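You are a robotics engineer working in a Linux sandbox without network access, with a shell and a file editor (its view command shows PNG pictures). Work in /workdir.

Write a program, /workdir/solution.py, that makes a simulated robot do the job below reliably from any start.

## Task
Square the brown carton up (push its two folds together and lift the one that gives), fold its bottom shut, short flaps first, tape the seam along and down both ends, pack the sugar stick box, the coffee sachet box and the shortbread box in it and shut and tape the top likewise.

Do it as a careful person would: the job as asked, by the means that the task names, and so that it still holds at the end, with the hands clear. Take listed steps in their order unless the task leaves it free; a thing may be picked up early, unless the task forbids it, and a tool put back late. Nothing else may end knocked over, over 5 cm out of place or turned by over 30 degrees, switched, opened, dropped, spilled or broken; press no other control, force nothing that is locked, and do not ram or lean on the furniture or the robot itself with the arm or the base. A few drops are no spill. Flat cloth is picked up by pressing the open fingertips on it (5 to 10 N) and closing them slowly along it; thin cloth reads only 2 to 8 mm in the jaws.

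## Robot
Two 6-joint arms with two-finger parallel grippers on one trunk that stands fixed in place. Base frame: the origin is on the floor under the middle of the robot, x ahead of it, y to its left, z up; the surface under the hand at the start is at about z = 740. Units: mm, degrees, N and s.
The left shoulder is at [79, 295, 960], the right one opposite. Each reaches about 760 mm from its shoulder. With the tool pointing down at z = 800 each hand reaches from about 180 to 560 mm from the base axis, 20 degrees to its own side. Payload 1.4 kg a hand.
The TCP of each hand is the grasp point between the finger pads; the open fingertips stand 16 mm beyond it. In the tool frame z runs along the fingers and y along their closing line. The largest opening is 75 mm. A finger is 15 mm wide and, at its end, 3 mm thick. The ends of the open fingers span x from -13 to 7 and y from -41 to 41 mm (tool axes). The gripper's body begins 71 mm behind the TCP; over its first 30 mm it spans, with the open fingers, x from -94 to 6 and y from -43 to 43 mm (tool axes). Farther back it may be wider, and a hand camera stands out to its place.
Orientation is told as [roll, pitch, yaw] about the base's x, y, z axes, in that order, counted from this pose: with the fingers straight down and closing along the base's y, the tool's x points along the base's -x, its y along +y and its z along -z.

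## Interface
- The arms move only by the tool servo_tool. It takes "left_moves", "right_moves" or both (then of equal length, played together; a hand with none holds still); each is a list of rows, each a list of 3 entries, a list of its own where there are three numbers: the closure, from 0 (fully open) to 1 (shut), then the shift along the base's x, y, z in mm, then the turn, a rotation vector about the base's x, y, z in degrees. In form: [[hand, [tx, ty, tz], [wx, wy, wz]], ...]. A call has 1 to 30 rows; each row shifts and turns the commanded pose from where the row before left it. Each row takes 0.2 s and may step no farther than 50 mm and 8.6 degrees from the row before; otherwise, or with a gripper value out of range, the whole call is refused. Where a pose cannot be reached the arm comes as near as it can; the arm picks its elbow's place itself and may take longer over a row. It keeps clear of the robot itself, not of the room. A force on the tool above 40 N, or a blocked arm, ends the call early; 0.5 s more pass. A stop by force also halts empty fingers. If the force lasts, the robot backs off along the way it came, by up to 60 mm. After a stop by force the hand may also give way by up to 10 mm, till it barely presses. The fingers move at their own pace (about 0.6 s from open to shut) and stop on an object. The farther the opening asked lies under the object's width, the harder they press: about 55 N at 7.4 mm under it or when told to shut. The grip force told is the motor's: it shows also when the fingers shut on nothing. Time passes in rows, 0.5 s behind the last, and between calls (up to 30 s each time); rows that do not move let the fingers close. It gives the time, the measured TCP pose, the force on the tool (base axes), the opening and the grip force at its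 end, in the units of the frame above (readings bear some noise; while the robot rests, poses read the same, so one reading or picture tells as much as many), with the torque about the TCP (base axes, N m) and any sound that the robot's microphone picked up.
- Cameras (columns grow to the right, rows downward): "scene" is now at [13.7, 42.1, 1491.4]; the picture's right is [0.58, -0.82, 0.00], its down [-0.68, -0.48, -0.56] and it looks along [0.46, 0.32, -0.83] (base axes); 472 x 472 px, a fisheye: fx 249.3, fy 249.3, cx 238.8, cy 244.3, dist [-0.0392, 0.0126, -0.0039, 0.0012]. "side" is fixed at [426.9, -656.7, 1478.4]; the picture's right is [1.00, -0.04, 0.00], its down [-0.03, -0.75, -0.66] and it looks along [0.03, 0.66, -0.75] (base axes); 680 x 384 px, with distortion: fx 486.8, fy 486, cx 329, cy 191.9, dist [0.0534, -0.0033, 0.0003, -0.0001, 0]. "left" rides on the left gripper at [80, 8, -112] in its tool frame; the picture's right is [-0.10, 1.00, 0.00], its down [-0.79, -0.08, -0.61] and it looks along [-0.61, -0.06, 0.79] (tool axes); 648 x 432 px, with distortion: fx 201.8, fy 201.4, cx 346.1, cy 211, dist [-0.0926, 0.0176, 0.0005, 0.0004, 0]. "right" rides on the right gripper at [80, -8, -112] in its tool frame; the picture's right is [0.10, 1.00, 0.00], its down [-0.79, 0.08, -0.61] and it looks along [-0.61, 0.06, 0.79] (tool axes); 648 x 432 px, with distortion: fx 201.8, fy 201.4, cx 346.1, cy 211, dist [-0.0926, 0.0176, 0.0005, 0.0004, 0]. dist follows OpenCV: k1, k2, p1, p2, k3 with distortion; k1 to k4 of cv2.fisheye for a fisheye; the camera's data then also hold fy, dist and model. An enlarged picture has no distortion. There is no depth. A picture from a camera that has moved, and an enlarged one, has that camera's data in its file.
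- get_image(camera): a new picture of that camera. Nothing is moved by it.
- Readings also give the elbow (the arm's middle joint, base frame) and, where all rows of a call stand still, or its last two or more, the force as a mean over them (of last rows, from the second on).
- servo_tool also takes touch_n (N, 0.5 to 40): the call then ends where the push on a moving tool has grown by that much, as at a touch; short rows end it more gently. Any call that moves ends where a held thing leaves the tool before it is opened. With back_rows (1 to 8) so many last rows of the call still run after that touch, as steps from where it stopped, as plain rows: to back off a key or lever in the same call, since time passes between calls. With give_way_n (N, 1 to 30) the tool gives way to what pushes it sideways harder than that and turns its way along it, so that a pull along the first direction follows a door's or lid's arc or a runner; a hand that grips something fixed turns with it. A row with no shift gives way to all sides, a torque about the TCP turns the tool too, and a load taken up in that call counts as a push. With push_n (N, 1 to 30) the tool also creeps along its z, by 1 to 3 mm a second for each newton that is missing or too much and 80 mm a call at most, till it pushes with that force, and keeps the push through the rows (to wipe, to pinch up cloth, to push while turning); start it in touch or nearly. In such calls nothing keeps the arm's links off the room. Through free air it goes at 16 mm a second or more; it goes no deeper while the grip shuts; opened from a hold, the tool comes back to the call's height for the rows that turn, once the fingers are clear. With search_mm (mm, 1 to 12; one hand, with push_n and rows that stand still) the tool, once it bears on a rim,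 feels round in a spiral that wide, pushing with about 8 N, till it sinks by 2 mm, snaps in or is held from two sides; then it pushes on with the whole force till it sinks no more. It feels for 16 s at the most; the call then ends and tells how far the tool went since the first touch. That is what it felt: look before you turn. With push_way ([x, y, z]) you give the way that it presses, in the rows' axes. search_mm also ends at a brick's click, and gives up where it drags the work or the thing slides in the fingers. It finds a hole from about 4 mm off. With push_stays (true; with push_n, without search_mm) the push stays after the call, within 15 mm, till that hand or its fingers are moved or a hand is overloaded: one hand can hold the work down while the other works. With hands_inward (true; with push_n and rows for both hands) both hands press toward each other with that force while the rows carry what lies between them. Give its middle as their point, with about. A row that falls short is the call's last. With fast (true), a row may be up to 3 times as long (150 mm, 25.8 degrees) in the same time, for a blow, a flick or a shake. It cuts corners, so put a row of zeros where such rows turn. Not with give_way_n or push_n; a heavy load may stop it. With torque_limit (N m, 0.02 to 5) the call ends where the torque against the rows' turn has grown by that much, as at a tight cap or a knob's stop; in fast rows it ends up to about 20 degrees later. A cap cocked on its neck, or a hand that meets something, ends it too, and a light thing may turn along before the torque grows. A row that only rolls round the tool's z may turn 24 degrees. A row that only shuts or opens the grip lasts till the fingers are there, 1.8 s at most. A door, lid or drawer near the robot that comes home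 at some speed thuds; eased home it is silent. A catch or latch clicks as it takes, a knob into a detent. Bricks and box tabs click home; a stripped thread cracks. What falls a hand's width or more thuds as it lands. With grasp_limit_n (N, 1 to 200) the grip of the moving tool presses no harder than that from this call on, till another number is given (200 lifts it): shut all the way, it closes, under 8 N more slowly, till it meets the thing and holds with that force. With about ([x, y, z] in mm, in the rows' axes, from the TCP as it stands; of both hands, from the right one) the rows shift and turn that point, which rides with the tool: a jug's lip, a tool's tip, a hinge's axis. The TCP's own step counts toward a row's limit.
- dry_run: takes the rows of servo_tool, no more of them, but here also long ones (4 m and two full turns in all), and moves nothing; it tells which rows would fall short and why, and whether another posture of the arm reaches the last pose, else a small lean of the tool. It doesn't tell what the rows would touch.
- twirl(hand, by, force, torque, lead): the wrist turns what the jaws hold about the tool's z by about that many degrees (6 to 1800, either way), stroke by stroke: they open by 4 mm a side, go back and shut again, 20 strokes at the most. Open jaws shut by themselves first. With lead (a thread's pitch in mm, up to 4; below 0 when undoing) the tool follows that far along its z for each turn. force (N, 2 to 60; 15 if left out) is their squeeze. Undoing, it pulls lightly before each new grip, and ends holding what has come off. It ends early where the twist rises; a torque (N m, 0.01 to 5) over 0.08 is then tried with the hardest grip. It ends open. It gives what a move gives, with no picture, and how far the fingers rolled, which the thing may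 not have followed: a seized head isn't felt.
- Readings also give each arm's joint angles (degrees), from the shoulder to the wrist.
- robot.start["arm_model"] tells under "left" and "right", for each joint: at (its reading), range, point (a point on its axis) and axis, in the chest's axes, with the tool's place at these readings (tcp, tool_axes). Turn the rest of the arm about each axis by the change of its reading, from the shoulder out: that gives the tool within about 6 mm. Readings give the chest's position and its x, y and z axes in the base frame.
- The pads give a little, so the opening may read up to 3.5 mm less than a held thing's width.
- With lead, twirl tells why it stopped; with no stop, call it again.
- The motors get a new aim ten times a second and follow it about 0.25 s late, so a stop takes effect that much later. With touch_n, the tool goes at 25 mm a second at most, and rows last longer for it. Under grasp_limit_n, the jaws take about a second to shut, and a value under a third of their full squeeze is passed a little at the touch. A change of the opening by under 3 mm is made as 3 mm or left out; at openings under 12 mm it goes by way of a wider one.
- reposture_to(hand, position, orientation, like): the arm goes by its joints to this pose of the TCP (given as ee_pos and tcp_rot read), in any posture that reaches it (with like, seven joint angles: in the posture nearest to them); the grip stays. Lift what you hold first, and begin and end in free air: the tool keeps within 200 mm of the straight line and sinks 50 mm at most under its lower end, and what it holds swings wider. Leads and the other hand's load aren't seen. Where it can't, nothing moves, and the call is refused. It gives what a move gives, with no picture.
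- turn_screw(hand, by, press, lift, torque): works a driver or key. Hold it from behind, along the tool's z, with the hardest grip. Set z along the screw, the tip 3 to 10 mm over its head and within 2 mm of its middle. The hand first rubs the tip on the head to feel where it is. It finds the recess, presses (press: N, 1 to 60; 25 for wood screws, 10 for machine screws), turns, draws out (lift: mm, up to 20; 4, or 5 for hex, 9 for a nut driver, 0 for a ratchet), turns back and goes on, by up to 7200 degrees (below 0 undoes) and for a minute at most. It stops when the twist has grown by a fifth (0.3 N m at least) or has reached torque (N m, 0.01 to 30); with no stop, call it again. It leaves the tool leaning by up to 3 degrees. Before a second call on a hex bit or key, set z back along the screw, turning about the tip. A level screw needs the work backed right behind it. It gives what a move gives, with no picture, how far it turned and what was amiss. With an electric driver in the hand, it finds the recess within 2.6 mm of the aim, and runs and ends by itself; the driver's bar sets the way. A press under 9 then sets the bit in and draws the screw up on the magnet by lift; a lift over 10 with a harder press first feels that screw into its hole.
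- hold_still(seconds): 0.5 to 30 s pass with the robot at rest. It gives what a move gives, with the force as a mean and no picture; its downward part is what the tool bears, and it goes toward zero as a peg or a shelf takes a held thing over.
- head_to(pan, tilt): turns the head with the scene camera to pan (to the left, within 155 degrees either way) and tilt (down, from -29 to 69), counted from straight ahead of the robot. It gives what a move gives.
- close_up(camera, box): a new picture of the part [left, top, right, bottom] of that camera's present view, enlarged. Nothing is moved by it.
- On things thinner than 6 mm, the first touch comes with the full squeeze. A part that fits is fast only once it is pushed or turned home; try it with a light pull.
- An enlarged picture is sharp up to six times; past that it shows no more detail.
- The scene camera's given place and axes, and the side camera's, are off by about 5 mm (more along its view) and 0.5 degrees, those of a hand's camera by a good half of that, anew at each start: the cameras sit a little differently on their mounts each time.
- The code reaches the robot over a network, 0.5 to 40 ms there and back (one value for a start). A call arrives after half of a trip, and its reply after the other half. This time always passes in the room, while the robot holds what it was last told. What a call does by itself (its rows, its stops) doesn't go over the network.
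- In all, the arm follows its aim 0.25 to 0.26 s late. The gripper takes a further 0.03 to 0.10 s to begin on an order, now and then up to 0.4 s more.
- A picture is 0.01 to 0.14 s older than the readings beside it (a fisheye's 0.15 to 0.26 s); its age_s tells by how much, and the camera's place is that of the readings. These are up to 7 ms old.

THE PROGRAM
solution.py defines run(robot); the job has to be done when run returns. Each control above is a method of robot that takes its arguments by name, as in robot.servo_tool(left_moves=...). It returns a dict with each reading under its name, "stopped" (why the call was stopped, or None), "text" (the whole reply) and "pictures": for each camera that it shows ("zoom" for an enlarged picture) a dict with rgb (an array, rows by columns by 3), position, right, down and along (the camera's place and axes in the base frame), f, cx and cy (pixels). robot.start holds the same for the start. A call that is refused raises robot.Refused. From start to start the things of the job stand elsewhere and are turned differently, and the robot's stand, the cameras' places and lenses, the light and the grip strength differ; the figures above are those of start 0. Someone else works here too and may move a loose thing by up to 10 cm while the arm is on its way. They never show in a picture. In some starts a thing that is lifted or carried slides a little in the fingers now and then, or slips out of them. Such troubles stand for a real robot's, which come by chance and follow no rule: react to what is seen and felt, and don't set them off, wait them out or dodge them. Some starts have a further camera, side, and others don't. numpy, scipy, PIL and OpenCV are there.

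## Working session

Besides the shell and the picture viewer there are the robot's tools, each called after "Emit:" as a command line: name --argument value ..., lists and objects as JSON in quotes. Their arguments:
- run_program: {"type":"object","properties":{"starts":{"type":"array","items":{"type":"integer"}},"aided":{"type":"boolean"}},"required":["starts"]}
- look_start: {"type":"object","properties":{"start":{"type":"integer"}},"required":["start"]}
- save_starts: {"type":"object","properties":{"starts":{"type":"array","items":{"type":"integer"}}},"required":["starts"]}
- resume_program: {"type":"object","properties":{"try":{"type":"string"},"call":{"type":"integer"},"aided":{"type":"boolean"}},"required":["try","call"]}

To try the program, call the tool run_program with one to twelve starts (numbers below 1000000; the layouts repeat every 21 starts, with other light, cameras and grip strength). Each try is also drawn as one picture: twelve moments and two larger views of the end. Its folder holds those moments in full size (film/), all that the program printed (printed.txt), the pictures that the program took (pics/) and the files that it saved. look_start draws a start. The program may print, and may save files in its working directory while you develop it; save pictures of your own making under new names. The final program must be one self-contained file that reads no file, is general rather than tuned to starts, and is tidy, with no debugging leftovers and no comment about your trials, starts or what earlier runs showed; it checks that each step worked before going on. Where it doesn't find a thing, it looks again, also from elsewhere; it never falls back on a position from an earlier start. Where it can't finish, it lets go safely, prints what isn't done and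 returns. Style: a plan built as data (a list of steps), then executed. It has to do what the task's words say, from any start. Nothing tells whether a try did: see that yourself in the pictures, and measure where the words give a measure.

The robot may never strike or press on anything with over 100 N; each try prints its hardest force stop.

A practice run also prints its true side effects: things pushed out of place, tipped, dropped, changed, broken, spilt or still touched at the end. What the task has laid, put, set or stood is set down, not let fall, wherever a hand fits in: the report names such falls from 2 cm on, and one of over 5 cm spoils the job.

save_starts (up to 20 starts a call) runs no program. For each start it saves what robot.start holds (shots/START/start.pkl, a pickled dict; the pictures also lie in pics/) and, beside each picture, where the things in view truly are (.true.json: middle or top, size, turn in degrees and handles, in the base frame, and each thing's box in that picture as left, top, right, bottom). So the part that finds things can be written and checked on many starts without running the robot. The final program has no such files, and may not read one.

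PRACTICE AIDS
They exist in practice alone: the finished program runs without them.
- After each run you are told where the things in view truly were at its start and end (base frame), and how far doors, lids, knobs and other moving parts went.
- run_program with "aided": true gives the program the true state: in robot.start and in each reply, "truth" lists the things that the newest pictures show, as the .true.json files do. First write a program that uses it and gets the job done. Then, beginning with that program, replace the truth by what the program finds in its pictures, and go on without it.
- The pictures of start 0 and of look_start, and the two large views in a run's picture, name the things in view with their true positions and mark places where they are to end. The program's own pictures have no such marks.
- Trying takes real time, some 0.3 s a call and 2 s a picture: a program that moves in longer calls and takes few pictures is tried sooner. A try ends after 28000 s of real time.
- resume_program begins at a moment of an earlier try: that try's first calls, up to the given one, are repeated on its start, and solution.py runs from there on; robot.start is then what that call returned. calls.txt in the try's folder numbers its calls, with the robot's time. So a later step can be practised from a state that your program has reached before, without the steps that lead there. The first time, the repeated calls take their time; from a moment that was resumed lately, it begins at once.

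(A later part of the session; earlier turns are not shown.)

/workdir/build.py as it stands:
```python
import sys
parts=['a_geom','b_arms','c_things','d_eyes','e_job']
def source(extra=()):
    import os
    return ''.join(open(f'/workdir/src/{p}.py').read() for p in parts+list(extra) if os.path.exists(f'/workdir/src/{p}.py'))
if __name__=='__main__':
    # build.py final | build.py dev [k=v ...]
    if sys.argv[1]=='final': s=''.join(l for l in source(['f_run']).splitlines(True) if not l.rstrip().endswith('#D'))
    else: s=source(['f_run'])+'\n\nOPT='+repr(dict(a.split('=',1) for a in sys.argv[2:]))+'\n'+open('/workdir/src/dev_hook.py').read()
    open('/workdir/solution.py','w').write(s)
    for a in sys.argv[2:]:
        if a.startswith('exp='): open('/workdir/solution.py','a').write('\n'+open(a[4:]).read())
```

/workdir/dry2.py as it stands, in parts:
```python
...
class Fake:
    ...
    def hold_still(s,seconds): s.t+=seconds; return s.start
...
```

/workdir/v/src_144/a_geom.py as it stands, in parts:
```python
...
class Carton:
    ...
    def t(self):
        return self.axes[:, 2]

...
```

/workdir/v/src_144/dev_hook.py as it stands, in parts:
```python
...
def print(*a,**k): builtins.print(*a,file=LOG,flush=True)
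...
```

View /workdir/v/a.png

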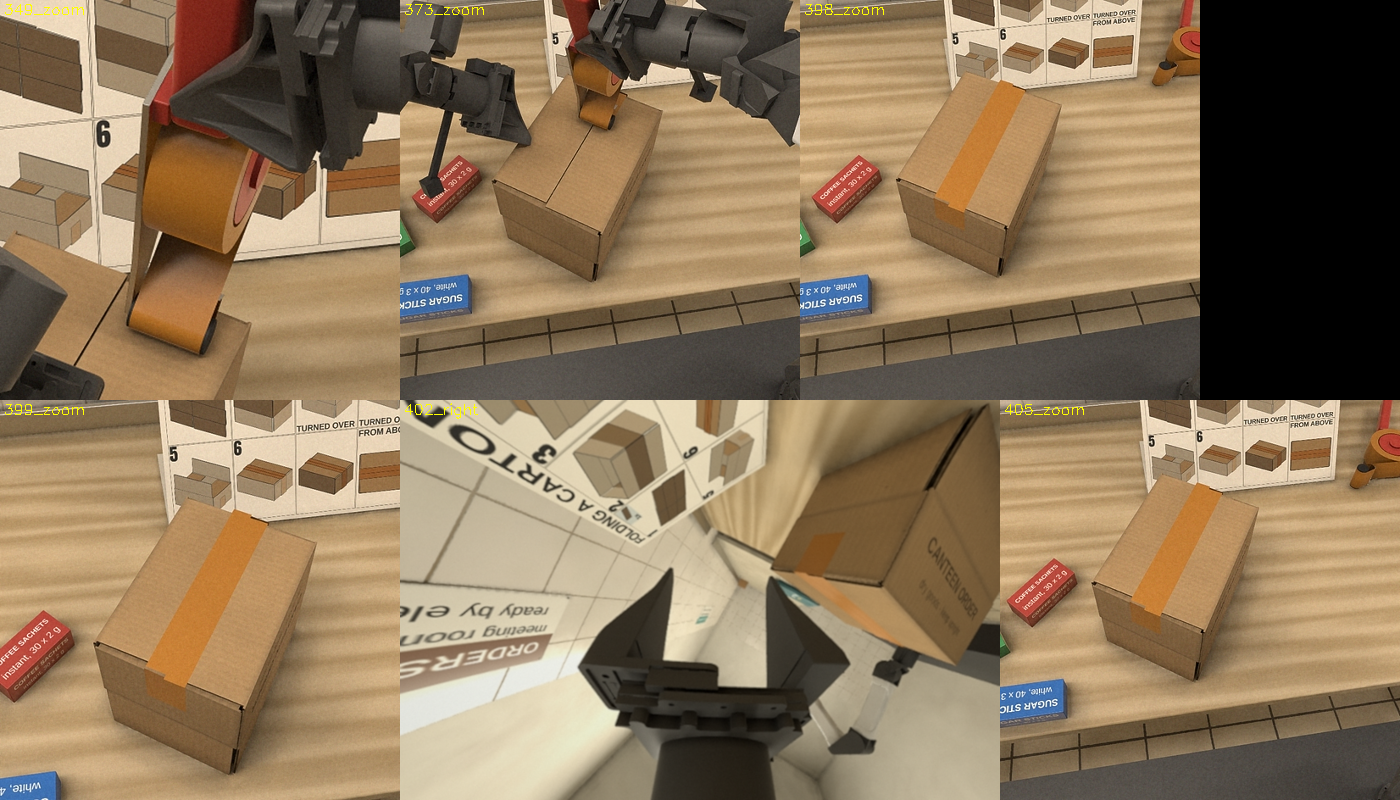

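```bash
cd /workdir && cat src/dev_hook.py && cat src/c_things.py | head -60 && cat src/f_run.py && python3 build.py dev
```

```text
# ======== development only
import sys,pickle,warnings,types,traceback
warnings.simplefilter('ignore'); np.set_printoptions(precision=1,suppress=True,linewidth=200)
sys.path.insert(0,'/workdir')
from lib0 import project as _project
EDGE=dict(enumerate([(250,735),(260,520),(200,600),(245,530),(295,440),(330,530),(240,600),(210,620),(340,470),(205,500),(265,550),(225,520),(300,520),(205,600),(340,540),(270,500),(270,500),(200,520),(230,600),(215,600),(270,460)]))
import builtins
LOG=open('log.txt','w'); TRACK=open('track.txt','w')
def print(*a,**k): builtins.print(*a,file=LOG,flush=True)
D=types.SimpleNamespace(n=0,T={},job=None,looks=[],states={},start=None,fails=[])
def note(reply):
    for t in reply.get('truth',[]): D.T[t['name'].replace('brown carton ','')]=dict(t,n=D.n)
def true_carton(guess=None):
    T=D.T; g=lambda k:np.array(T[k]['centre'],float)
    if not all(k in T for k in ('back wall','brown carton','back top flap','back bottom flap')): return None
    C=(g('back wall')+g('brown carton'))/2
    d=g('back wall')-g('brown carton'); t=np.array(T['back wall']['axis'],float); corner=180-T['back wall']['now']
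    if 'back top flap' in T and 'back bottom flap' in T: t=unit(np.array(T['back top flap']['pivot'])-T['back bottom flap']['pivot'])
    a=np.array(T['back top flap']['axis'],float) if 'back top flap' in T else a
    a=unit(a)*np.sign(a@toward(-65)); yaw=heading(a); floored=guess.floored if guess else False
    end='top' if floored else 'bottom'; t=unit(g('back '+end+' flap') if 0 else np.array(T['back '+end+' flap']['pivot'])-g('back wall'))
    tip=np.degrees(np.arctan2(-t@np.cross(Z,a),t[2])); n=np.cross(t,a)
    if (g('back wall')-g('brown carton'))@n<0: d=-d
    if abs(corner-90)>1.5 and (d@a>0)!=(corner<90): corner=180-corner
    flaps={}
    for k in SIDES:
        f=T.get(f'{k} {end} flap')
        if f and (k=='front' or k+' wall' in T):
            v=g(k+' wall' if k!='front' else 'brown carton')-C
            if k in('left','right'): side='right' if v@a>0 else 'left'
            else: side='back' if v@n>0 else 'front'
            flaps[side]=f['now']
    c=Carton(C[0],C[1],yaw,tip,corner,floored,dict(dict.fromkeys(SIDES,0.),**flaps)); c.z=C[2]; c.roll=np.degrees(np.arcsin(a[2])); return c
def cstr(c):
    if c is None: return '?'
    return f"({c.x:.0f},{c.y:.0f}) yaw {c.yaw:.0f}"+(f" tip {c.tip:.0f}" if abs(c.tip)>1.5 else '')+(f" roll {c.roll:.0f}" if abs(getattr(c,'roll',0))>1.5 else '')+(f" dz {c.z-c.centre[2]:.0f}" if abs(getattr(c,'z',c.centre[2])-c.centre[2])>3 else '')+(f" al {c.corner:.0f}" if abs(c.corner-90)>2.5 else '')+' '+' '.join(f'{k[0]}{v:.0f}' for k,v in c.flaps.items() if abs(v)>1.5)
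def true_box(name,size):
    t=D.T[name]; return on_table(*t['centre'][:2],t['yaw'],size)
def record(kind,pic,guess):
    b=D.job.body; D.looks.append(dict(kind=kind,n=D.n,pic={k:v for k,v in pic.items() if k!='rgb'},png=cv2.imencode('.png',pic['rgb'])[1],truth={k:v for k,v in D.T.items() if v['n']==D.n},guess=plain(guess),reading={k:v for k,v in b.reading.items() if k not in('pictures','truth','text')},load=[a.load for a in b.arms],step=D.step))
def plain(x):
    if isinstance(x,dict): return {k:plain(v) for k,v in x.items()}
    if isinstance(x,list): return [plain(v) for v in x]
    if isinstance(x,tuple): return tuple(plain(v) for v in x)
    if hasattr(x,'__dataclass_fields__'): return ('__',type(x).__name__,{k:plain(getattr(x,k)) for k in x.__dataclass_fields__})
    return x
def unplain(x):
    if isinstance(x,dict): return {k:unplain(v) for k,v in x.items()}
    if isinstance(x,list): return [unplain(v) for v in x]
    if isinstance(x,tuple) and len(x)==3 and isinstance(x[0],str) and x[0]=='__': return globals()[x[1]](**unplain(x[2]))
    if isinstance(x,tuple): return tuple(unplain(v) for v in x)
    return x
#EYES
_ch=Eyes.calibrate_hand
def ch(arm,views,hands,*things):
    pickle.dump(plain(dict(side=arm.side,pics=D.hp[-len(views):],hands=hands,things=list(things),T=dict(D.T))),open(f'cal_{arm.side}.pkl','wb')); return _ch(arm,views,hands,*things)
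Eyes.calibrate_hand=staticmethod(ch); _hv=Eyes.hand_view; D.hp=[]
def hv(s,arm):
    v=_hv(s,arm); p=D.last['pictures'][arm.side]; D.hp.append(dict(pic={k:x for k,x in p.items() if k!='rgb'},png=cv2.imencode('.png',p['rgb'])[1])); return v
Eyes.hand_view=hv
def fresh(k): return D.T.get(k,{}).get('n',-9)>=D.n-1
_look=Eyes.look
def look(s,points):
    v=_look(s,points); f=sys._getframe(1); kind=f.f_code.co_name; L=f.f_locals
    record(kind,D.last['pictures']['zoom'],[L.get(k) for k in ('point','axes','height')] if kind=='roller' else L.get('guess',L.get('guesses',L.get('carton')))); D.looks[-1].update(mount=s.mount,wood=s.wood,anywhere=L.get('anywhere')); return v
Eyes.look=look
def spy(name,report):
    f=getattr(Eyes,name)
    def g(s,*a):
        r=f(s,*a); D.looks[-1]['result']=plain(r)
        try: t='NOT SEEN' if r is None and name!='calibrate' else report(s,r,*a)
        except Exception as e: t=f'? {e!r}'
        if t: print('   see',D.n,name,t)
        return r
    setattr(Eyes,name,g)
def rep_carton(s,c,g,any):
    t=true_carton(g); moved=g and (np.hypot(c.x-g.x,c.y-g.y)>40 or c.tip!=g.tip)
    if t is None or not fresh('back wall'): return f'moved {cstr(g)} -> {cstr(c)}' if moved else ''
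    e=np.array([c.x-t.x,c.y-t.y,c.yaw-t.yaw,c.corner-t.corner])
    if moved or (abs(e)>[6,6,3,8]).any() or abs(c.tip-t.tip)>20: return f'{"moved "+cstr(g)+" -> " if moved else ""}{cstr(c)} TRUE {cstr(t)}'
def berr(b,k,per): return np.r_[b.centre[:2]-D.T[k]['centre'][:2],wrapped(heading(b.axes[:,0])-D.T[k]['yaw'],per)]
def rep_goods(s,G,g,c,any):
    return ' '.join(f'{k[:3]} {berr(b,k,180)}' for k,b in G.items() if fresh(k) and abs(berr(b,k,180)).max()>6)+' '.join(f' {k[:3]} moved {(b.centre-g[k].centre)[:2]}' for k,b in G.items() if g[k] and np.linalg.norm(b.centre-g[k].centre)>25)
def rep_gun(s,b,g,any):
    k='red tape gun'; return (f'err {berr(b,k,360)}' if fresh(k) and abs(berr(b,k,360)).max()>6 else '')+(f' moved {(b.centre-g.centre)[:2]}' if g and np.linalg.norm(b.centre-g.centre)>30 else '')
def rep_roller(s,r,hand,point,axes,h):
    A=D.job.carton.axes; out=f'seen-read {(r[0]-point)@A} turn {turn_between(axes,r[1])@A}'
    if fresh('red tape gun'): P,G=true_gun(axes); out+=f' err {(r[0]-P)@A}'
    return out
spy('carton',rep_carton); spy('goods',rep_goods); spy('gun',rep_gun); spy('roller',rep_roller); spy('calibrate',lambda s,r:f'{s.mount[:3]} {s.mount[3:].round(2).tolist()}')
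spy('room',lambda s,r:f'{r.front} {r.left} {[(f.centre[:2],f.size[1]) for f in r.fixtures]}')
def true_gun(axes):
    t=D.T['red tape gun']; c=np.array(t['centre'],float); d=unit(c-np.array(t['handles'][0]))
    from scipy.optimize import least_squares
    def res(w):
        G=turned(w)@axes; v=G[:,1] if abs(G[2,1])<abs(G[2,0]) else G[:,0]
        return np.r_[(G@unit([94,18,0])-d)*57,np.degrees(np.arccos(G[2,2]))-t['tilt'],w*[.05,.05,.5]]
    G=turned(least_squares(res,np.zeros(3)).x)@axes; return c+G@GUN_ROLLER,G
def roller_str(job):
    b=job.body; m=b.measured(b.right); spot,hold=job.gun_in_hand; c=true_carton(job.carton); out=f" rol{((m.p+m.R@spot-c.on_top())@c.axes).round()}"
    if 'look' in OPT:
        job.eyes.look(m.p+m.R@spot+lattice(2)*250); P,G=true_gun(m.R@hold.T); out+=f" true{((P-c.on_top())@c.axes).round()} turn{(turn_between(m.R@hold.T,G)@c.axes).round()}"
    if OPT.get('look')=='2' and (m.p+m.R@spot-c.on_top())@c.a>30:
        if not hasattr(D,'side'): D.side=b.call('get_image',camera='side')['pictures']['side']
        u,v=_project(D.side,c.on_top(110))[0]; b.call('close_up',camera='side',box=[int(u-57),int(v-40),int(u+57),int(v+40)])
    return out
_call=Body.call
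def call(s,name,**k):
    D.n+=1; r=D.last=_call(s,name,**k); note(r)
    f=sys._getframe(1); names=[]
    while f:
        if f.f_code.co_name not in('go','move','play','run','run1','f','call','g','<module>') and f.f_code.co_filename==call.__code__.co_filename: names.append(f.f_code.co_name)
        f=f.f_back
    try: c=cstr(true_carton(D.job.carton))+('' if fresh('back wall') else '?')
    except Exception: c='?'
    builtins.print(D.n,name[:5],'<'.join(names[:3]),'|',c,'|',*[f"{k[:3]}{np.array(D.T[k]['centre']).round().astype(int).tolist()}{D.T[k]['yaw']:.0f}{'' if fresh(k) else '?'}".replace(' ','') for k in ['red tape gun',*GOODS] if k in D.T],'|',*[f"{a.side[0]}{s.measured(a).p.round().astype(int).tolist()}{s.opening(a):.0f}".replace(' ','') for a in s.arms],*[l for l in r['text'].split('\n') if 'heard' in l or 'reach' in l],file=TRACK,flush=True)
    return r
Body.call=call
_play=Body.play
def play(s,*a):
    r=_play(s,*a)
    if r[0]: print('  stop',D.n,r[0][:110])
    return r
Body.play=play
_move=Body.move
def move(s,paths,**k):
    f=sys._getframe(1); names=[]
    while f:
        if f.f_code.co_name not in('go','move','travel','run','<module>') and f.f_code.co_filename==move.__code__.co_filename: names.append(f'{f.f_code.co_name}:{f.f_lineno}')
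        f=f.f_back
    s.sounds0=len(s.sounds)
    try: _move(s,paths,**k)
    except Trouble as e: print('  !!',D.n,names[:2],str(e)[:60]); raise
    if any(n.split(':')[0] in OPT.get('v','').split(',') for n in names) and 'park' not in str(names):
        print('  ',D.n,names[0].split(':')[0][:9],cstr(true_carton(D.job.carton)),*[f'e{a.side[0]}{(s.measured(a).p-a.pose.p).round()}' for a in paths],s.sounds[s.sounds0:].replace('heard:',''),roller_str(D.job) if 'tape_seam' in str(names) and s.right in paths else '',tip_str(D.job,list(paths)[0]) if 'push_flap' in names[0] else '')
Body.move=move
def tip_str(job,arm):
    c=true_carton(job.carton); side='front' if 'long' in D.step else 'back' if 'hold' in D.step else arm.side; f=c.flap(side); m=job.body.measured(arm); P=m.p+m.R@TIP-f.hinge; an=c.flaps[side]
    return f"tip r{P@f.along(an):.0f} h{P@f.outward(an):.0f} n{P@c.n:.0f}"
def post_mortem(job):
    b=job.body; P=job.carton.centre if job.carton else [450,-100,800]
    for cam,h in (('scene',90),('side',150)):
        try:
            u,v=_project(b.call('get_image',camera=cam)['pictures'][cam],P)[0]; b.call('close_up',camera=cam,box=[int(max(u-h,0)),int(max(v-h*.8,0)),int(u+h),int(min(v+h*.8,384))])
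        except Exception as e: print('no',cam)
real_run=run
def run(robot):
    try: run1(robot)
    finally:
        try: robot.close_up(camera='scene',box=[226,440,246,460])
        except Exception: pass
        pickle.dump(D.looks,open('looks.pkl','wb')); LOG.close(); L=open('log.txt').read().split('\n')
        builtins.print(len(D.fails),'troubles |',*[l[:50] for l in L if l][-1:],'| stops',sum(l.startswith('  stop') for l in L))
def run1(robot):
    note(robot.start); job=D.job=Job(robot); first=0; D.n=0; D.step=''
    if 'resume' in OPT:
        import glob,re
        tr,n=[(d.split('/')[-2],n) for d in glob.glob(f'/workdir/runs/{OPT["resume"]}*/calls.txt') for n,t in re.findall(r'^(\d+) ([\d.]+) s',open(d).read(),re.M) if abs(float(t)-robot.start['time_s'])<.16 and int(n) in pickle.load(open(d.replace('calls.txt','states.pkl'),'rb'))][0]; print('resumed',tr,n)
        S=pickle.load(open(f'/workdir/runs/{tr}/states.pkl','rb')); D.states={k:v for k,v in S.items() if k<=int(n)}; st=unplain(S[int(n)]); D.n=int(n); first=st['next']; D.T=dict(st['T'],**D.T)
        job.__dict__.update(st['job']); job.eyes.__dict__.update(st['eyes'])
        for a,x in zip(job.body.arms,st['arms']): a.__dict__.update(x)
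    class Stop(Exception): pass
    count=[0]
    def wrap(st,i):
        act=st.action
        def f(job):
            D.step=name=st.name
            if i>=int(OPT.get('upto',99)) or count[0]>=int(OPT.get('steps',999)): raise Stop
            count[0]+=1
            try: act(job)
            except Trouble as trouble:
                print(f'FAILED {name}: {trouble} |',D.n,cstr(true_carton(job.carton))); D.fails.append(name); post_mortem(job)
                if OPT.get('retry')=='0': raise Stop
                raise
            c=true_carton(job.carton); extra=''
            if name.startswith('pack') and c: t=D.T[name[9:]]; extra=f"{(np.array(t['centre'])-c.centre)@c.axes} yaw {wrapped(t['yaw']-c.yaw,180):.0f} tilt {t['tilt']}"
            print(f'{i} #{D.n} t={job.body.reading["time_s"]:.0f} {name}:',cstr(c),extra,job.body.sounds.replace('heard:','').replace(', ',' ').replace('rip','r').replace(' r','r') if 'tape_seam' not in OPT.get('v','') else ''); job.body.sounds=''
            D.states[D.n]=plain(dict(next=i+1,T=dict(D.T),job={k:v for k,v in job.__dict__.items() if k not in('body','left','right','go','move','eyes')},eyes={k:v for k,v in job.eyes.__dict__.items() if k!='body'},arms=[dict(a.__dict__) for a in job.body.arms]))
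            pickle.dump(D.states,open('states.pkl','wb'))
        st.action=f
    for i,st in enumerate(PLAN): wrap(st,i)
    for i,st in {id(l):(i-1,l) for i,st in enumerate(PLAN) for l in st.lead_up if l not in PLAN}.values(): wrap(st,i)
    del PLAN[:first]; globals()['Job']=type('J',(),{'__new__':lambda c,r:job})
    try: real_run(robot)
    except Stop: pass
    except Exception: traceback.print_exc(file=LOG)
    if 'steps' in OPT: post_mortem(job)


# ---------------------------------------------------------------- the goods and the tape gun

GOODS = {'sugar stick box': (125, 52, 36), 'coffee sachet box': (115, 54, 40), 'shortbread box': (135, 50, 34)}
GOODS_WEIGHT = 2.2
GUN_SIZE = np.array([307, 125, 58.0])
GUN_GRIP, GUN_ROLL, GUN_ROLLER, GUN_MASS = np.array([[-45, -19, 0], [37, 9.5, 0], [141.5, -50.5, 0], [30, 0, -3]])
GUN_WEIGHT, ROLLER_RADIUS = 4.0, 12.0
GUN_BALLS = np.array([(37 + 26 * c, 9.5 + 26 * s, 0, 32) for c, s in map(cos_sin, range(0, 360, 60))]
                     + [(u, -19, 0, 17) for u in (-138, -108, -78)] + [(130, -40, 0, 28), (100, -30, 0, 30)])
FROM_BEHIND = rot(Y, -47) @ DOWN
FROM_AHEAD = rot(Y, -15) @ pointing(-Z, X)


def on_table(x, y, yaw, size):
    return Box(np.array([x, y, TABLE + size[2] / 2]), rot(Z, yaw), np.array(size, float))


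def easel(x, y, yaw, depth=0):
    """The instruction sheet, which leans back from the middle of its lower edge, with some depth of its stand."""
    axes, size = rot(Z, yaw) @ rot(Y, -60), np.array([297, 420, depth])
    return Box(np.array([x, y, TABLE]) + axes @ (size * [.5, 0, -.5]), axes, size)


def place_of(box):
    return [*box.centre[:2], heading(box.axes[:, 0])]


def gun_outline(centre, axes):
    """The roll, the tape from it round the roller, and the handle."""
    def drum(u, v, radius):
        return np.array([[u + radius * c, v + radius * s, w] for c, s in map(cos_sin, range(0, 360, 18)) for w in (-24, 28)])

    handle = Box(np.array([-88, -19, 0]), np.eye(3), np.array([130, 20, 28]))
    return [centre + part @ axes.T for part in (drum(*GUN_ROLL[:2], 53), np.r_[drum(*GUN_ROLLER[:2], 12), drum(48, -42, 1)], handle.points())]


def gun_grasp(gun, hold):
    return Pose(gun.centre + gun.axes @ GUN_GRIP, gun.axes @ hold)


def in_hand(points, hold):
    """Points of the gun in the axes of the hand that holds it."""
    return (points - GUN_GRIP) @ hold


def hanging(draw, lean):
    """The gun's axes, roller down, with its handle leaning toward the way it is drawn."""
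    c, s = cos_sin(lean)
    u, v = -Z * c - draw * s, Z * s - draw * c
    return np.c_[u, v, np.cross(u, v)]
TRIES = 5


def run(robot):
    job, steps, troubles = Job(robot), list(PLAN), Counter()
    while steps:
        step = steps[0]
        try:
            step.action(job)
            del steps[0]
        except Trouble as trouble:
            print(f'Could not {step.name}: {trouble}.')
            job.let_go()
            troubles[step] += 1
            if troubles[step] == TRIES:
                print('Not done:', ', '.join(step.name for step in dict.fromkeys(steps)) + '.')
                return
            steps[:0] = step.lead_up
    print('The carton is packed and taped.')
```

Emit:
run_program --starts '[61,60]' --aided true

```text
start 61: the program ran to its end; ended at 1238 s after 599 calls; force stops 0; side effects: none; picture: runs/145_start61/film.png
truly, at the start (base frame, mm): brown carton middle [459.0, -134.0, 742.0], turned -69.0 degrees; sugar stick box middle [308.0, 67.0, 758.0], turned 102.0 degrees; brown carton inside top [418.0, -150.0, 828.0], turned -69.0 degrees; coffee sachet box middle [484.0, 119.0, 760.0], turned -74.0 degrees; shortbread box middle [437.0, 260.0, 757.0], turned -154.0 degrees; brown carton front bottom flap middle [372.0, -167.0, 742.0], turned to 0.0 degrees (shut 90.0, open 0.0); brown carton left bottom flap middle [363.0, -133.0, 749.0], turned to 0.0 degrees (shut 90.0, open 0.0); brown carton back bottom flap middle [433.0, -326.0, 752.0], turned to 0.0 degrees (shut 90.0, open 0.0); brown carton left wall middle [447.0, -101.0, 749.0], turned to 2.0 degrees (shut 90.0, open 0.0); brown carton back wall middle [520.0, -292.0, 752.0], turned to 178.0 degrees (shut 90.0, open 0.0); brown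 carton front top flap middle [547.0, -100.0, 742.0], turned to 0.0 degrees (shut 90.0, open 0.0); brown carton left top flap middle [531.0, -69.0, 749.0], turned to 0.0 degrees (shut 90.0, open 0.0); brown carton back top flap middle [608.0, -259.0, 752.0], turned to 0.0 degrees (shut 90.0, open 0.0); red tape gun middle [474.0, -510.0, 769.0], turned 14.0 degrees; leaflet middle [795.0, -278.0, 873.0], turned -90.0 degrees
truly, at the end (base frame, mm): brown carton middle [483.0, -18.0, 792.0], turned -36.0 degrees; sugar stick box middle [498.0, -90.0, 765.0], turned 143.0 degrees; brown carton inside top [432.0, -87.0, 748.0], turned -36.0 degrees; coffee sachet box middle [453.0, -150.0, 767.0], turned -37.0 degrees; shortbread box middle [455.0, -148.0, 804.0], turned 144.0 degrees; red tape gun middle [481.0, -508.0, 769.0], turned 14.0 degrees; brown carton back wall middle [384.0, -160.0, 792.0], turned to 91.6 degrees (shut 90.0, open 0.0); brown carton back top flap middle [409.0, -125.0, 843.0], turned to 90.1 degrees (shut 90.0, open 0.0)
truly, parts that move: brown carton front bottom flap turns from 90 (shut) to 0 (open) degrees: 0 at the start, -1.1 to 90.3 on the way, 90 at the end; brown carton left bottom flap turns from 90 (shut) to 0 (open) degrees: 0 at the start, 0 to 143.7 on the way, 89.7 at the end; brown carton back bottom flap turns from 90 (shut) to 0 (open) degrees: 0 at the start, -2.7 to 90.3 on the way, 90 at the end; brown carton left wall turns from 90 (shut) to 0 (open) degrees: 2 at the start, 2 to 135 on the way, 88.4 at the end; brown carton back wall turns from 90 (shut) to 0 (open) degrees: 178 at the start, 45 to 178 on the way, 91.6 at the end; brown carton front top flap turns from 90 (shut) to 0 (open) degrees: 0 at the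 start, -2.4 to 90.3 on the way, 90.3 at the end; brown carton left top flap turns from 90 (shut) to 0 (open) degrees: 0 at the start, -0.1 to 145.7 on the way, 90 at the end; brown carton back top flap turns from 90 (shut) to 0 (open) degrees: 0 at the start, -1.6 to 90.3 on the way, 90.1 at the end
0 troubles | The carton is packed and taped. | stops 0

start 60: the program ran to its end; ended at 1234 s after 599 calls; force stops 0; side effects: none; picture: runs/145_start60/film.png
truly, at the start (base frame, mm): brown carton middle [371.0, -82.0, 742.0], turned -90.0 degrees; sugar stick box middle [338.0, 159.0, 758.0], turned -99.0 degrees; brown carton inside top [326.0, -83.0, 828.0], turned -90.0 degrees; coffee sachet box middle [447.0, 171.0, 760.0], turned -47.0 degrees; shortbread box middle [595.0, 96.0, 757.0], turned -176.0 degrees; brown carton front bottom flap middle [277.0, -83.0, 742.0], turned to 0.0 degrees (shut 90.0, open 0.0); brown carton left bottom flap middle [281.0, -48.0, 749.0], turned to 0.0 degrees (shut 90.0, open 0.0); brown carton left wall middle [371.0, -47.0, 749.0], turned to 2.0 degrees (shut 90.0, open 0.0); brown carton back bottom flap middle [278.0, -253.0, 752.0], turned to 0.0 degrees (shut 90.0, open 0.0); brown carton back wall middle [372.0, -252.0, 752.0], turned to 178.0 degrees (shut 90.0, open 0.0); brown carton left top flap middle [461.0, -47.0, 749.0], turned to 0.0 degrees (shut 90.0, open 0.0); brown carton front top flap middle [465.0, -82.0, 742.0], turned to 0.0 degrees (shut 90.0, open 0.0); brown carton right bottom flap middle [282.0, -288.0, 745.0], turned to -0.0 degrees (shut 90.0, open 0.0); brown carton right wall middle [372.0, -288.0, 745.0], turned to 2.0 degrees (shut 90.0, open 0.0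); brown carton back top flap middle [465.0, -252.0, 752.0], turned to 0.0 degrees (shut 90.0, open 0.0); brown carton right top flap middle [462.0, -287.0, 745.0], turned to -0.0 degrees (shut 90.0, open 0.0)
truly, at the end (base frame, mm): brown carton middle [483.0, -13.0, 792.0], turned -36.0 degrees; sugar stick box middle [496.0, -85.0, 765.0], turned -36.0 degrees; brown carton inside top [432.0, -83.0, 748.0], turned -36.0 degrees; coffee sachet box middle [454.0, -145.0, 767.0], turned -35.0 degrees; shortbread box middle [457.0, -144.0, 804.0], turned 144.0 degrees; brown carton back wall middle [386.0, -157.0, 792.0], turned to 92.1 degrees (shut 90.0, open 0.0); red tape gun middle [616.0, -526.0, 769.0], turned 1.0 degrees; brown carton back top flap middle [411.0, -122.0, 843.0], turned to 90.2 degrees (shut 90.0, open 0.0)
truly, parts that move: brown carton front bottom flap turns from 90 (shut) to 0 (open) degrees: 0 at the start, -0.6 to 90.3 on the way, 90 at the end; brown carton left bottom flap turns from 90 (shut) to 0 (open) degrees: 0 at the start, 0 to 147.3 on the way, 89.7 at the end; brown carton left wall turns from 90 (shut) to 0 (open) degrees: 2 at the start, 2 to 135 on the way, 87.9 at the end; brown carton back bottom flap turns from 90 (shut) to 0 (open) degrees: 0 at the start, -3.1 to 90.3 on the way, 90 at the end; brown carton back wall turns from 90 (shut) to 0 (open) degrees: 178 at the start, 45 to 178 on the way, 92.1 at the end; brown carton left top flap turns from 90 (shut) to 0 (open) degrees: 0 at the start, 0 to 145.1 on the way, 90 at the end; brown carton front top flap turns from 90 (shut) to 0 (open) degrees: 0 at the start, -2.7 to 90.3 on the way, 90.2 at the end; brown carton right bottom flap turns from 90 (shut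) to 0 (open) degrees: -0 at the start, -0 to 100.8 on the way, 89.7 at the end
0 troubles | The carton is packed and taped. | stops 0
```

```bash
cd /workdir && cat > solution.py <<'E'
def run(robot):
    s=robot.start
    print([l for l in s['text'].split('\n') if any(k in l for k in ('stop','heard','right_ee','right_tcp','right_grip','right_wrist','left_ee','left the','left_wrist'))], s['stopped'])
    r=robot.get_image(camera='scene')
    print([(t['name'],t['centre'],t.get('yaw'),t.get('tilt')) for t in r.get('truth',[]) if 'gun' in t['name']])
    try: robot.get_image(camera='side')
    except Exception: pass
    robot.hold_still(seconds=2)
    r=robot.get_image(camera='scene')
    print([(t['name'],t['centre'],t.get('yaw'),t.get('tilt')) for t in r.get('truth',[]) if 'gun' in t['name']])
E
grep -n "" runs/145_start61/track.txt | sed -n 335,352p | cut -c1-250
```

```text
335:335 servo travel<travel<park | (438,-92) yaw -34 l90 r90 f90 b90 | red[268,24,1011]-37 sug[290,174,758]90 cof[489,150,760]-46 sho[437,260,757]-154 | l[260,521,980]74 r[232,49,1045]22
336:336 servo travel<travel<rest_gun | (438,-92) yaw -34 l90 r90 f90 b90 | red[433,-101,1096]110 sug[290,174,758]90 cof[489,150,760]-46 sho[437,260,757]-154 | l[260,521,980]74 r[456,-131,1135]22
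337:337 servo travel<travel<rest_gun | (438,-92) yaw -34 l90 r90 f90 b90 | red[458,-422,854]56 sug[290,174,758]90 cof[489,150,760]-46 sho[437,260,757]-154 | l[260,521,980]74 r[444,-474,859]22
338:338 servo rest_gun | (438,-92) yaw -34 l90 r90 f90 b90? | red[461,-424,770]56 sug[290,174,758]90 cof[489,150,760]-46 sho[437,260,757]-154 | l[260,521,980]74 r[446,-476,773]22
339:339 servo leave_gun<rest_gun | (438,-92) yaw -34 l90 r90 f90 b90? | red[461,-424,769]55 sug[290,174,758]90 cof[489,150,760]-46 sho[437,260,757]-154 | l[260,521,980]74 r[443,-472,846]60
340:340 servo travel<travel<park | (438,-92) yaw -34 l90 r90 f90 b90? | red[461,-424,769]55 sug[290,174,758]90 cof[489,150,760]-46 sho[437,260,757]-154 | l[260,521,980]74 r[261,-523,979]75
341:341 close look<look<carton | (438,-92) yaw -34 l90 r90 f90 b90? | red[461,-424,769]55 sug[290,174,758]90 cof[489,150,760]-46 sho[437,260,757]-154 | l[260,521,980]74 r[261,-523,979]75
342:342 close look<look<bare_top | (438,-92) yaw -34 l90 r90 f90 b90? | red[461,-424,769]55 sug[290,174,758]90 cof[489,150,760]-46 sho[437,260,757]-154 | l[260,521,980]74 r[261,-523,979]75
343:343 servo travel<travel<check_tape | (438,-92) yaw -34 l90 r90 f90 b90 | red[461,-424,769]55 sug[290,174,758]90 cof[489,150,760]-46 sho[437,260,757]-154 | l[260,521,980]74 r[598,-277,1000]75
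344:344 hold_ stay<wait<check_tape | (438,-92) yaw -34 l90 r90 f90 b90 | red[461,-424,769]55 sug[290,174,758]90 cof[489,150,760]-46 sho[437,260,757]-154 | l[260,521,980]74 r[598,-277,1000]75
345:345 get_i hand_view<hv<bare_end | (438,-92) yaw -34 l90 r90 f90 b90 | red[461,-424,769]55 sug[290,174,758]90 cof[489,150,760]-46 sho[437,260,757]-154 | l[260,521,980]74 r[598,-277,1000]75
346:346 servo travel<travel<park | (438,-92) yaw -34 l90 r90 f90 b90 | red[461,-424,769]55 sug[290,174,758]90 cof[489,150,760]-46 sho[437,260,757]-154 | l[260,521,980]74 r[262,-524,980]75
347:347 close look<look<carton | (438,-92) yaw -34 l90 r90 f90 b90? | red[461,-424,769]55 sug[290,174,758]90 cof[489,150,760]-46 sho[437,260,757]-154 | l[260,521,980]74 r[262,-524,980]75
348:348 close look<look<carton | (438,-92) yaw -34 l90 r90 f90 b90? | red[461,-424,769]55 sug[290,174,758]90 cof[489,150,760]-46 sho[437,260,757]-154 | l[260,521,980]74 r[262,-524,980]75
349:349 servo travel<travel<approach | (438,-92) yaw -34 l90 r90 f90 b90 | red[461,-424,769]55 sug[290,174,758]90 cof[489,150,760]-46 sho[437,260,757]-154 | l[292,26,890]0 r[262,-524,980]75
350:350 servo travel<travel<approach | (438,-92) yaw -34 l90 r90 f90 b90 | red[461,-424,769]55 sug[290,174,758]90 cof[489,150,760]-46 sho[437,260,757]-154 | l[266,-28,871]0 r[262,-524,980]75
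351:351 servo travel<travel<approach | (438,-92) yaw -34 l90 r90 f90 b90 | red[461,-424,769]55 sug[290,174,758]90 cof[489,150,760]-46 sho[437,260,757]-154 | l[266,-29,871]0 r[549,-243,869]0
352:352 close look<look<carton | (438,-92) yaw -34 l90 r90 f90 b90 | red[461,-424,769]55 sug[290,174,758]90 cof[489,150,760]-46 sho[437,260,757]-154 | l[266,-29,871]0 r[549,-243,869]0
```

Emit:
resume_program --try "144_start61" --call 345 --aided true

```text
start 61: the program ran to its end; ended at 684 s after 4 calls; force stops 1, the hardest at 40 N; side effects: none; picture: runs/146_start61/film.png
truly, at the start (base frame, mm): brown carton middle [459.0, -134.0, 742.0], turned -69.0 degrees; sugar stick box middle [308.0, 67.0, 758.0], turned 102.0 degrees; brown carton inside top [418.0, -150.0, 828.0], turned -69.0 degrees; coffee sachet box middle [484.0, 119.0, 760.0], turned -74.0 degrees; shortbread box middle [437.0, 260.0, 757.0], turned -154.0 degrees; brown carton front bottom flap middle [372.0, -167.0, 742.0], turned to 0.0 degrees (shut 90.0, open 0.0); brown carton left bottom flap middle [363.0, -133.0, 749.0], turned to 0.0 degrees (shut 90.0, open 0.0); brown carton back bottom flap middle [433.0, -326.0, 752.0], turned to 0.0 degrees (shut 90.0, open 0.0); brown carton left wall middle [447.0, -101.0, 749.0], turned to 2.0 degrees (shut 90.0, open 0.0); brown carton back wall middle [520.0, -292.0, 752.0], turned to 178.0 degrees (shut 90.0, open 0.0); brown carton front top flap middle [547.0, -100.0, 742.0], turned to 0.0 degrees (shut 90.0, open 0.0); brown carton left top flap middle [531.0, -69.0, 749.0], turned to 0.0 degrees (shut 90.0, open 0.0); brown carton back top flap middle [608.0, -259.0, 752.0], turned to 0.0 degrees (shut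 90.0, open 0.0); red tape gun middle [474.0, -510.0, 769.0], turned 14.0 degrees; leaflet middle [795.0, -278.0, 873.0], turned -90.0 degrees
truly, at the end (base frame, mm): brown carton middle [393.0, -163.0, 876.0], turned -32.0 degrees; sugar stick box middle [290.0, 175.0, 758.0], turned 90.0 degrees; brown carton inside top [440.0, -90.0, 921.0], turned -32.0 degrees; coffee sachet box middle [489.0, 150.0, 760.0], turned -46.0 degrees; shortbread box middle [437.0, 260.0, 757.0], turned -154.0 degrees; brown carton right bottom flap middle [510.0, -132.0, 923.0], turned to 90.0 degrees (shut 90.0, open 0.0); brown carton front bottom flap middle [417.0, -127.0, 927.0], turned to 90.2 degrees (shut 90.0, open 0.0)
truly, parts that move: brown carton front bottom flap turns from 90 (shut) to 0 (open) degrees: 0 at the start, -1.1 to 90.3 on the way, 90.2 at the end; brown carton left bottom flap turns from 90 (shut) to 0 (open) degrees: 0 at the start, 0 to 145.6 on the way, 90 at the end; brown carton back bottom flap turns from 90 (shut) to 0 (open) degrees: 0 at the start, -2.7 to 90.3 on the way, 90.2 at the end; brown carton left wall turns from 90 (shut) to 0 (open) degrees: 2 at the start, 2 to 135 on the way, 87.9 at the end; brown carton back wall turns from 90 (shut) to 0 (open) degrees: 178 at the start, 45 to 178 on the way, 92.1 at the end; brown carton front top flap turns from 90 (shut) to 0 (open) degrees: 0 at the start, -2.6 to 3.6 on the way, 0.9 at the end; brown carton left top flap turns from 90 (shut) to 0 (open) degrees: 0 at the start, 0 to 0 on the way, -0 at the end; brown carton back top flap turns from 90 (shut) to 0 (open) degrees: 0 at the start, -0.2 to 3.7 on the way, 0.3 at the end
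['left_ee_pos: [258.3, 516.6, 978.7]', 'left_wrist_force: [-1.4, -0.2, -0.3]', 'right_ee_pos: [496.4, -478.7, 1109.8]', 'right_tcp_rot: [48.2, 14.5, -105.5]', 'right_wrist_force: [-0.6, -0.2, -1.1]', 'right_grip_width: 0.0', 'heard: thud', 'stops so far: 1, the hardest at 40 N', 'stopped in row 19 (right hand): the held thing left the tool; the commanded pose is now the measured one'] stopped in row 19 (right hand): the held thing left the tool; the commanded pose is now the measured one
[]
[]
```

```bash
cd /workdir && n=0; for d in runs/1[1-4]*; do if [ -f $d/log.txt ] && grep -q "^0 #" $d/log.txt && grep -q "^14 #" $d/log.txt; then n=$((n+1)); fi; done; echo full-ish runs $n; grep -H "left the fingers\|slid in" runs/1[0-4]*/log.txt runs/14[34]*/printed.txt | grep -v "Could not.*log\|!!" | grep "FAILED\|printed" | cut -c1-170; for r in 144_start60 144_start61 144_start63; do echo $r; grep reposture runs/$r/calls.txt | tr '\n' ';'; echo; done
```

```text
full-ish runs 47
runs/119_start1/log.txt:FAILED lay the tape gun beside the bottom: the held thing has left the fingers | 206 (438,-90) yaw -35 l92 r90 f90 b90
runs/122_start10/log.txt:FAILED fold the long top flaps: the held thing has left the fingers | 518 (470,-109) yaw -37 l8 r60 f2
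runs/122_start10/log.txt:FAILED fold the long top flaps: the held thing has left the fingers | 607 (505,-38) yaw -18 l9 r60
runs/122_start10/log.txt:FAILED fold the long top flaps: the held thing has left the fingers | 636 (505,-42) yaw -21 l9 r60
runs/124_start12/log.txt:FAILED fold the right bottom flap: the held thing has left the fingers | 104 (451,-106) yaw -40 tip -8 roll 16 dz 5 l89 f-3
runs/127_start4/log.txt:FAILED lay the tape gun beside the bottom: the held thing has left the fingers | 323 (442,-88) yaw -35 l90 r90 f90 b90
runs/130_start17/log.txt:FAILED lay the tape gun beside the bottom: the held thing has left the fingers | 676 (460,-94) yaw -36 l90 r90 f90 b90
runs/134_start23/log.txt:FAILED take the tape gun to the bottom: the held thing has left the fingers | 257 (445,-94) yaw -35 l90 r90 f90 b90
runs/144_start60/printed.txt:Could not take the tape gun to the bottom: the gun has slid in the fingers.
runs/144_start61/printed.txt:Could not lay the tape gun beside the bottom: the held thing has left the fingers.
runs/144_start63/printed.txt:Could not take the tape gun to the top: the held thing has left the fingers.
144_start60
2 5.9 s reposture_to;4 12.1 s reposture_to;105 152.5 s reposture_to;139 210.2 s reposture_to;272 533.3 s reposture_to;287 554.2 s reposture_to;
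144_start61
2 2.7 s reposture_to;4 7.6 s reposture_to;105 150.6 s reposture_to;137 199.9 s reposture_to;281 548.1 s reposture_to;296 569.0 s reposture_to;349 685.9 s reposture_to;351 691.6 s reposture_to;
144_start63
2 5.1 s reposture_to;4 12.1 s reposture_to;105 153.6 s reposture_to;123 178.0 s reposture_to;537 1093.7 s reposture_to;539 1099.0 s reposture_to;
```

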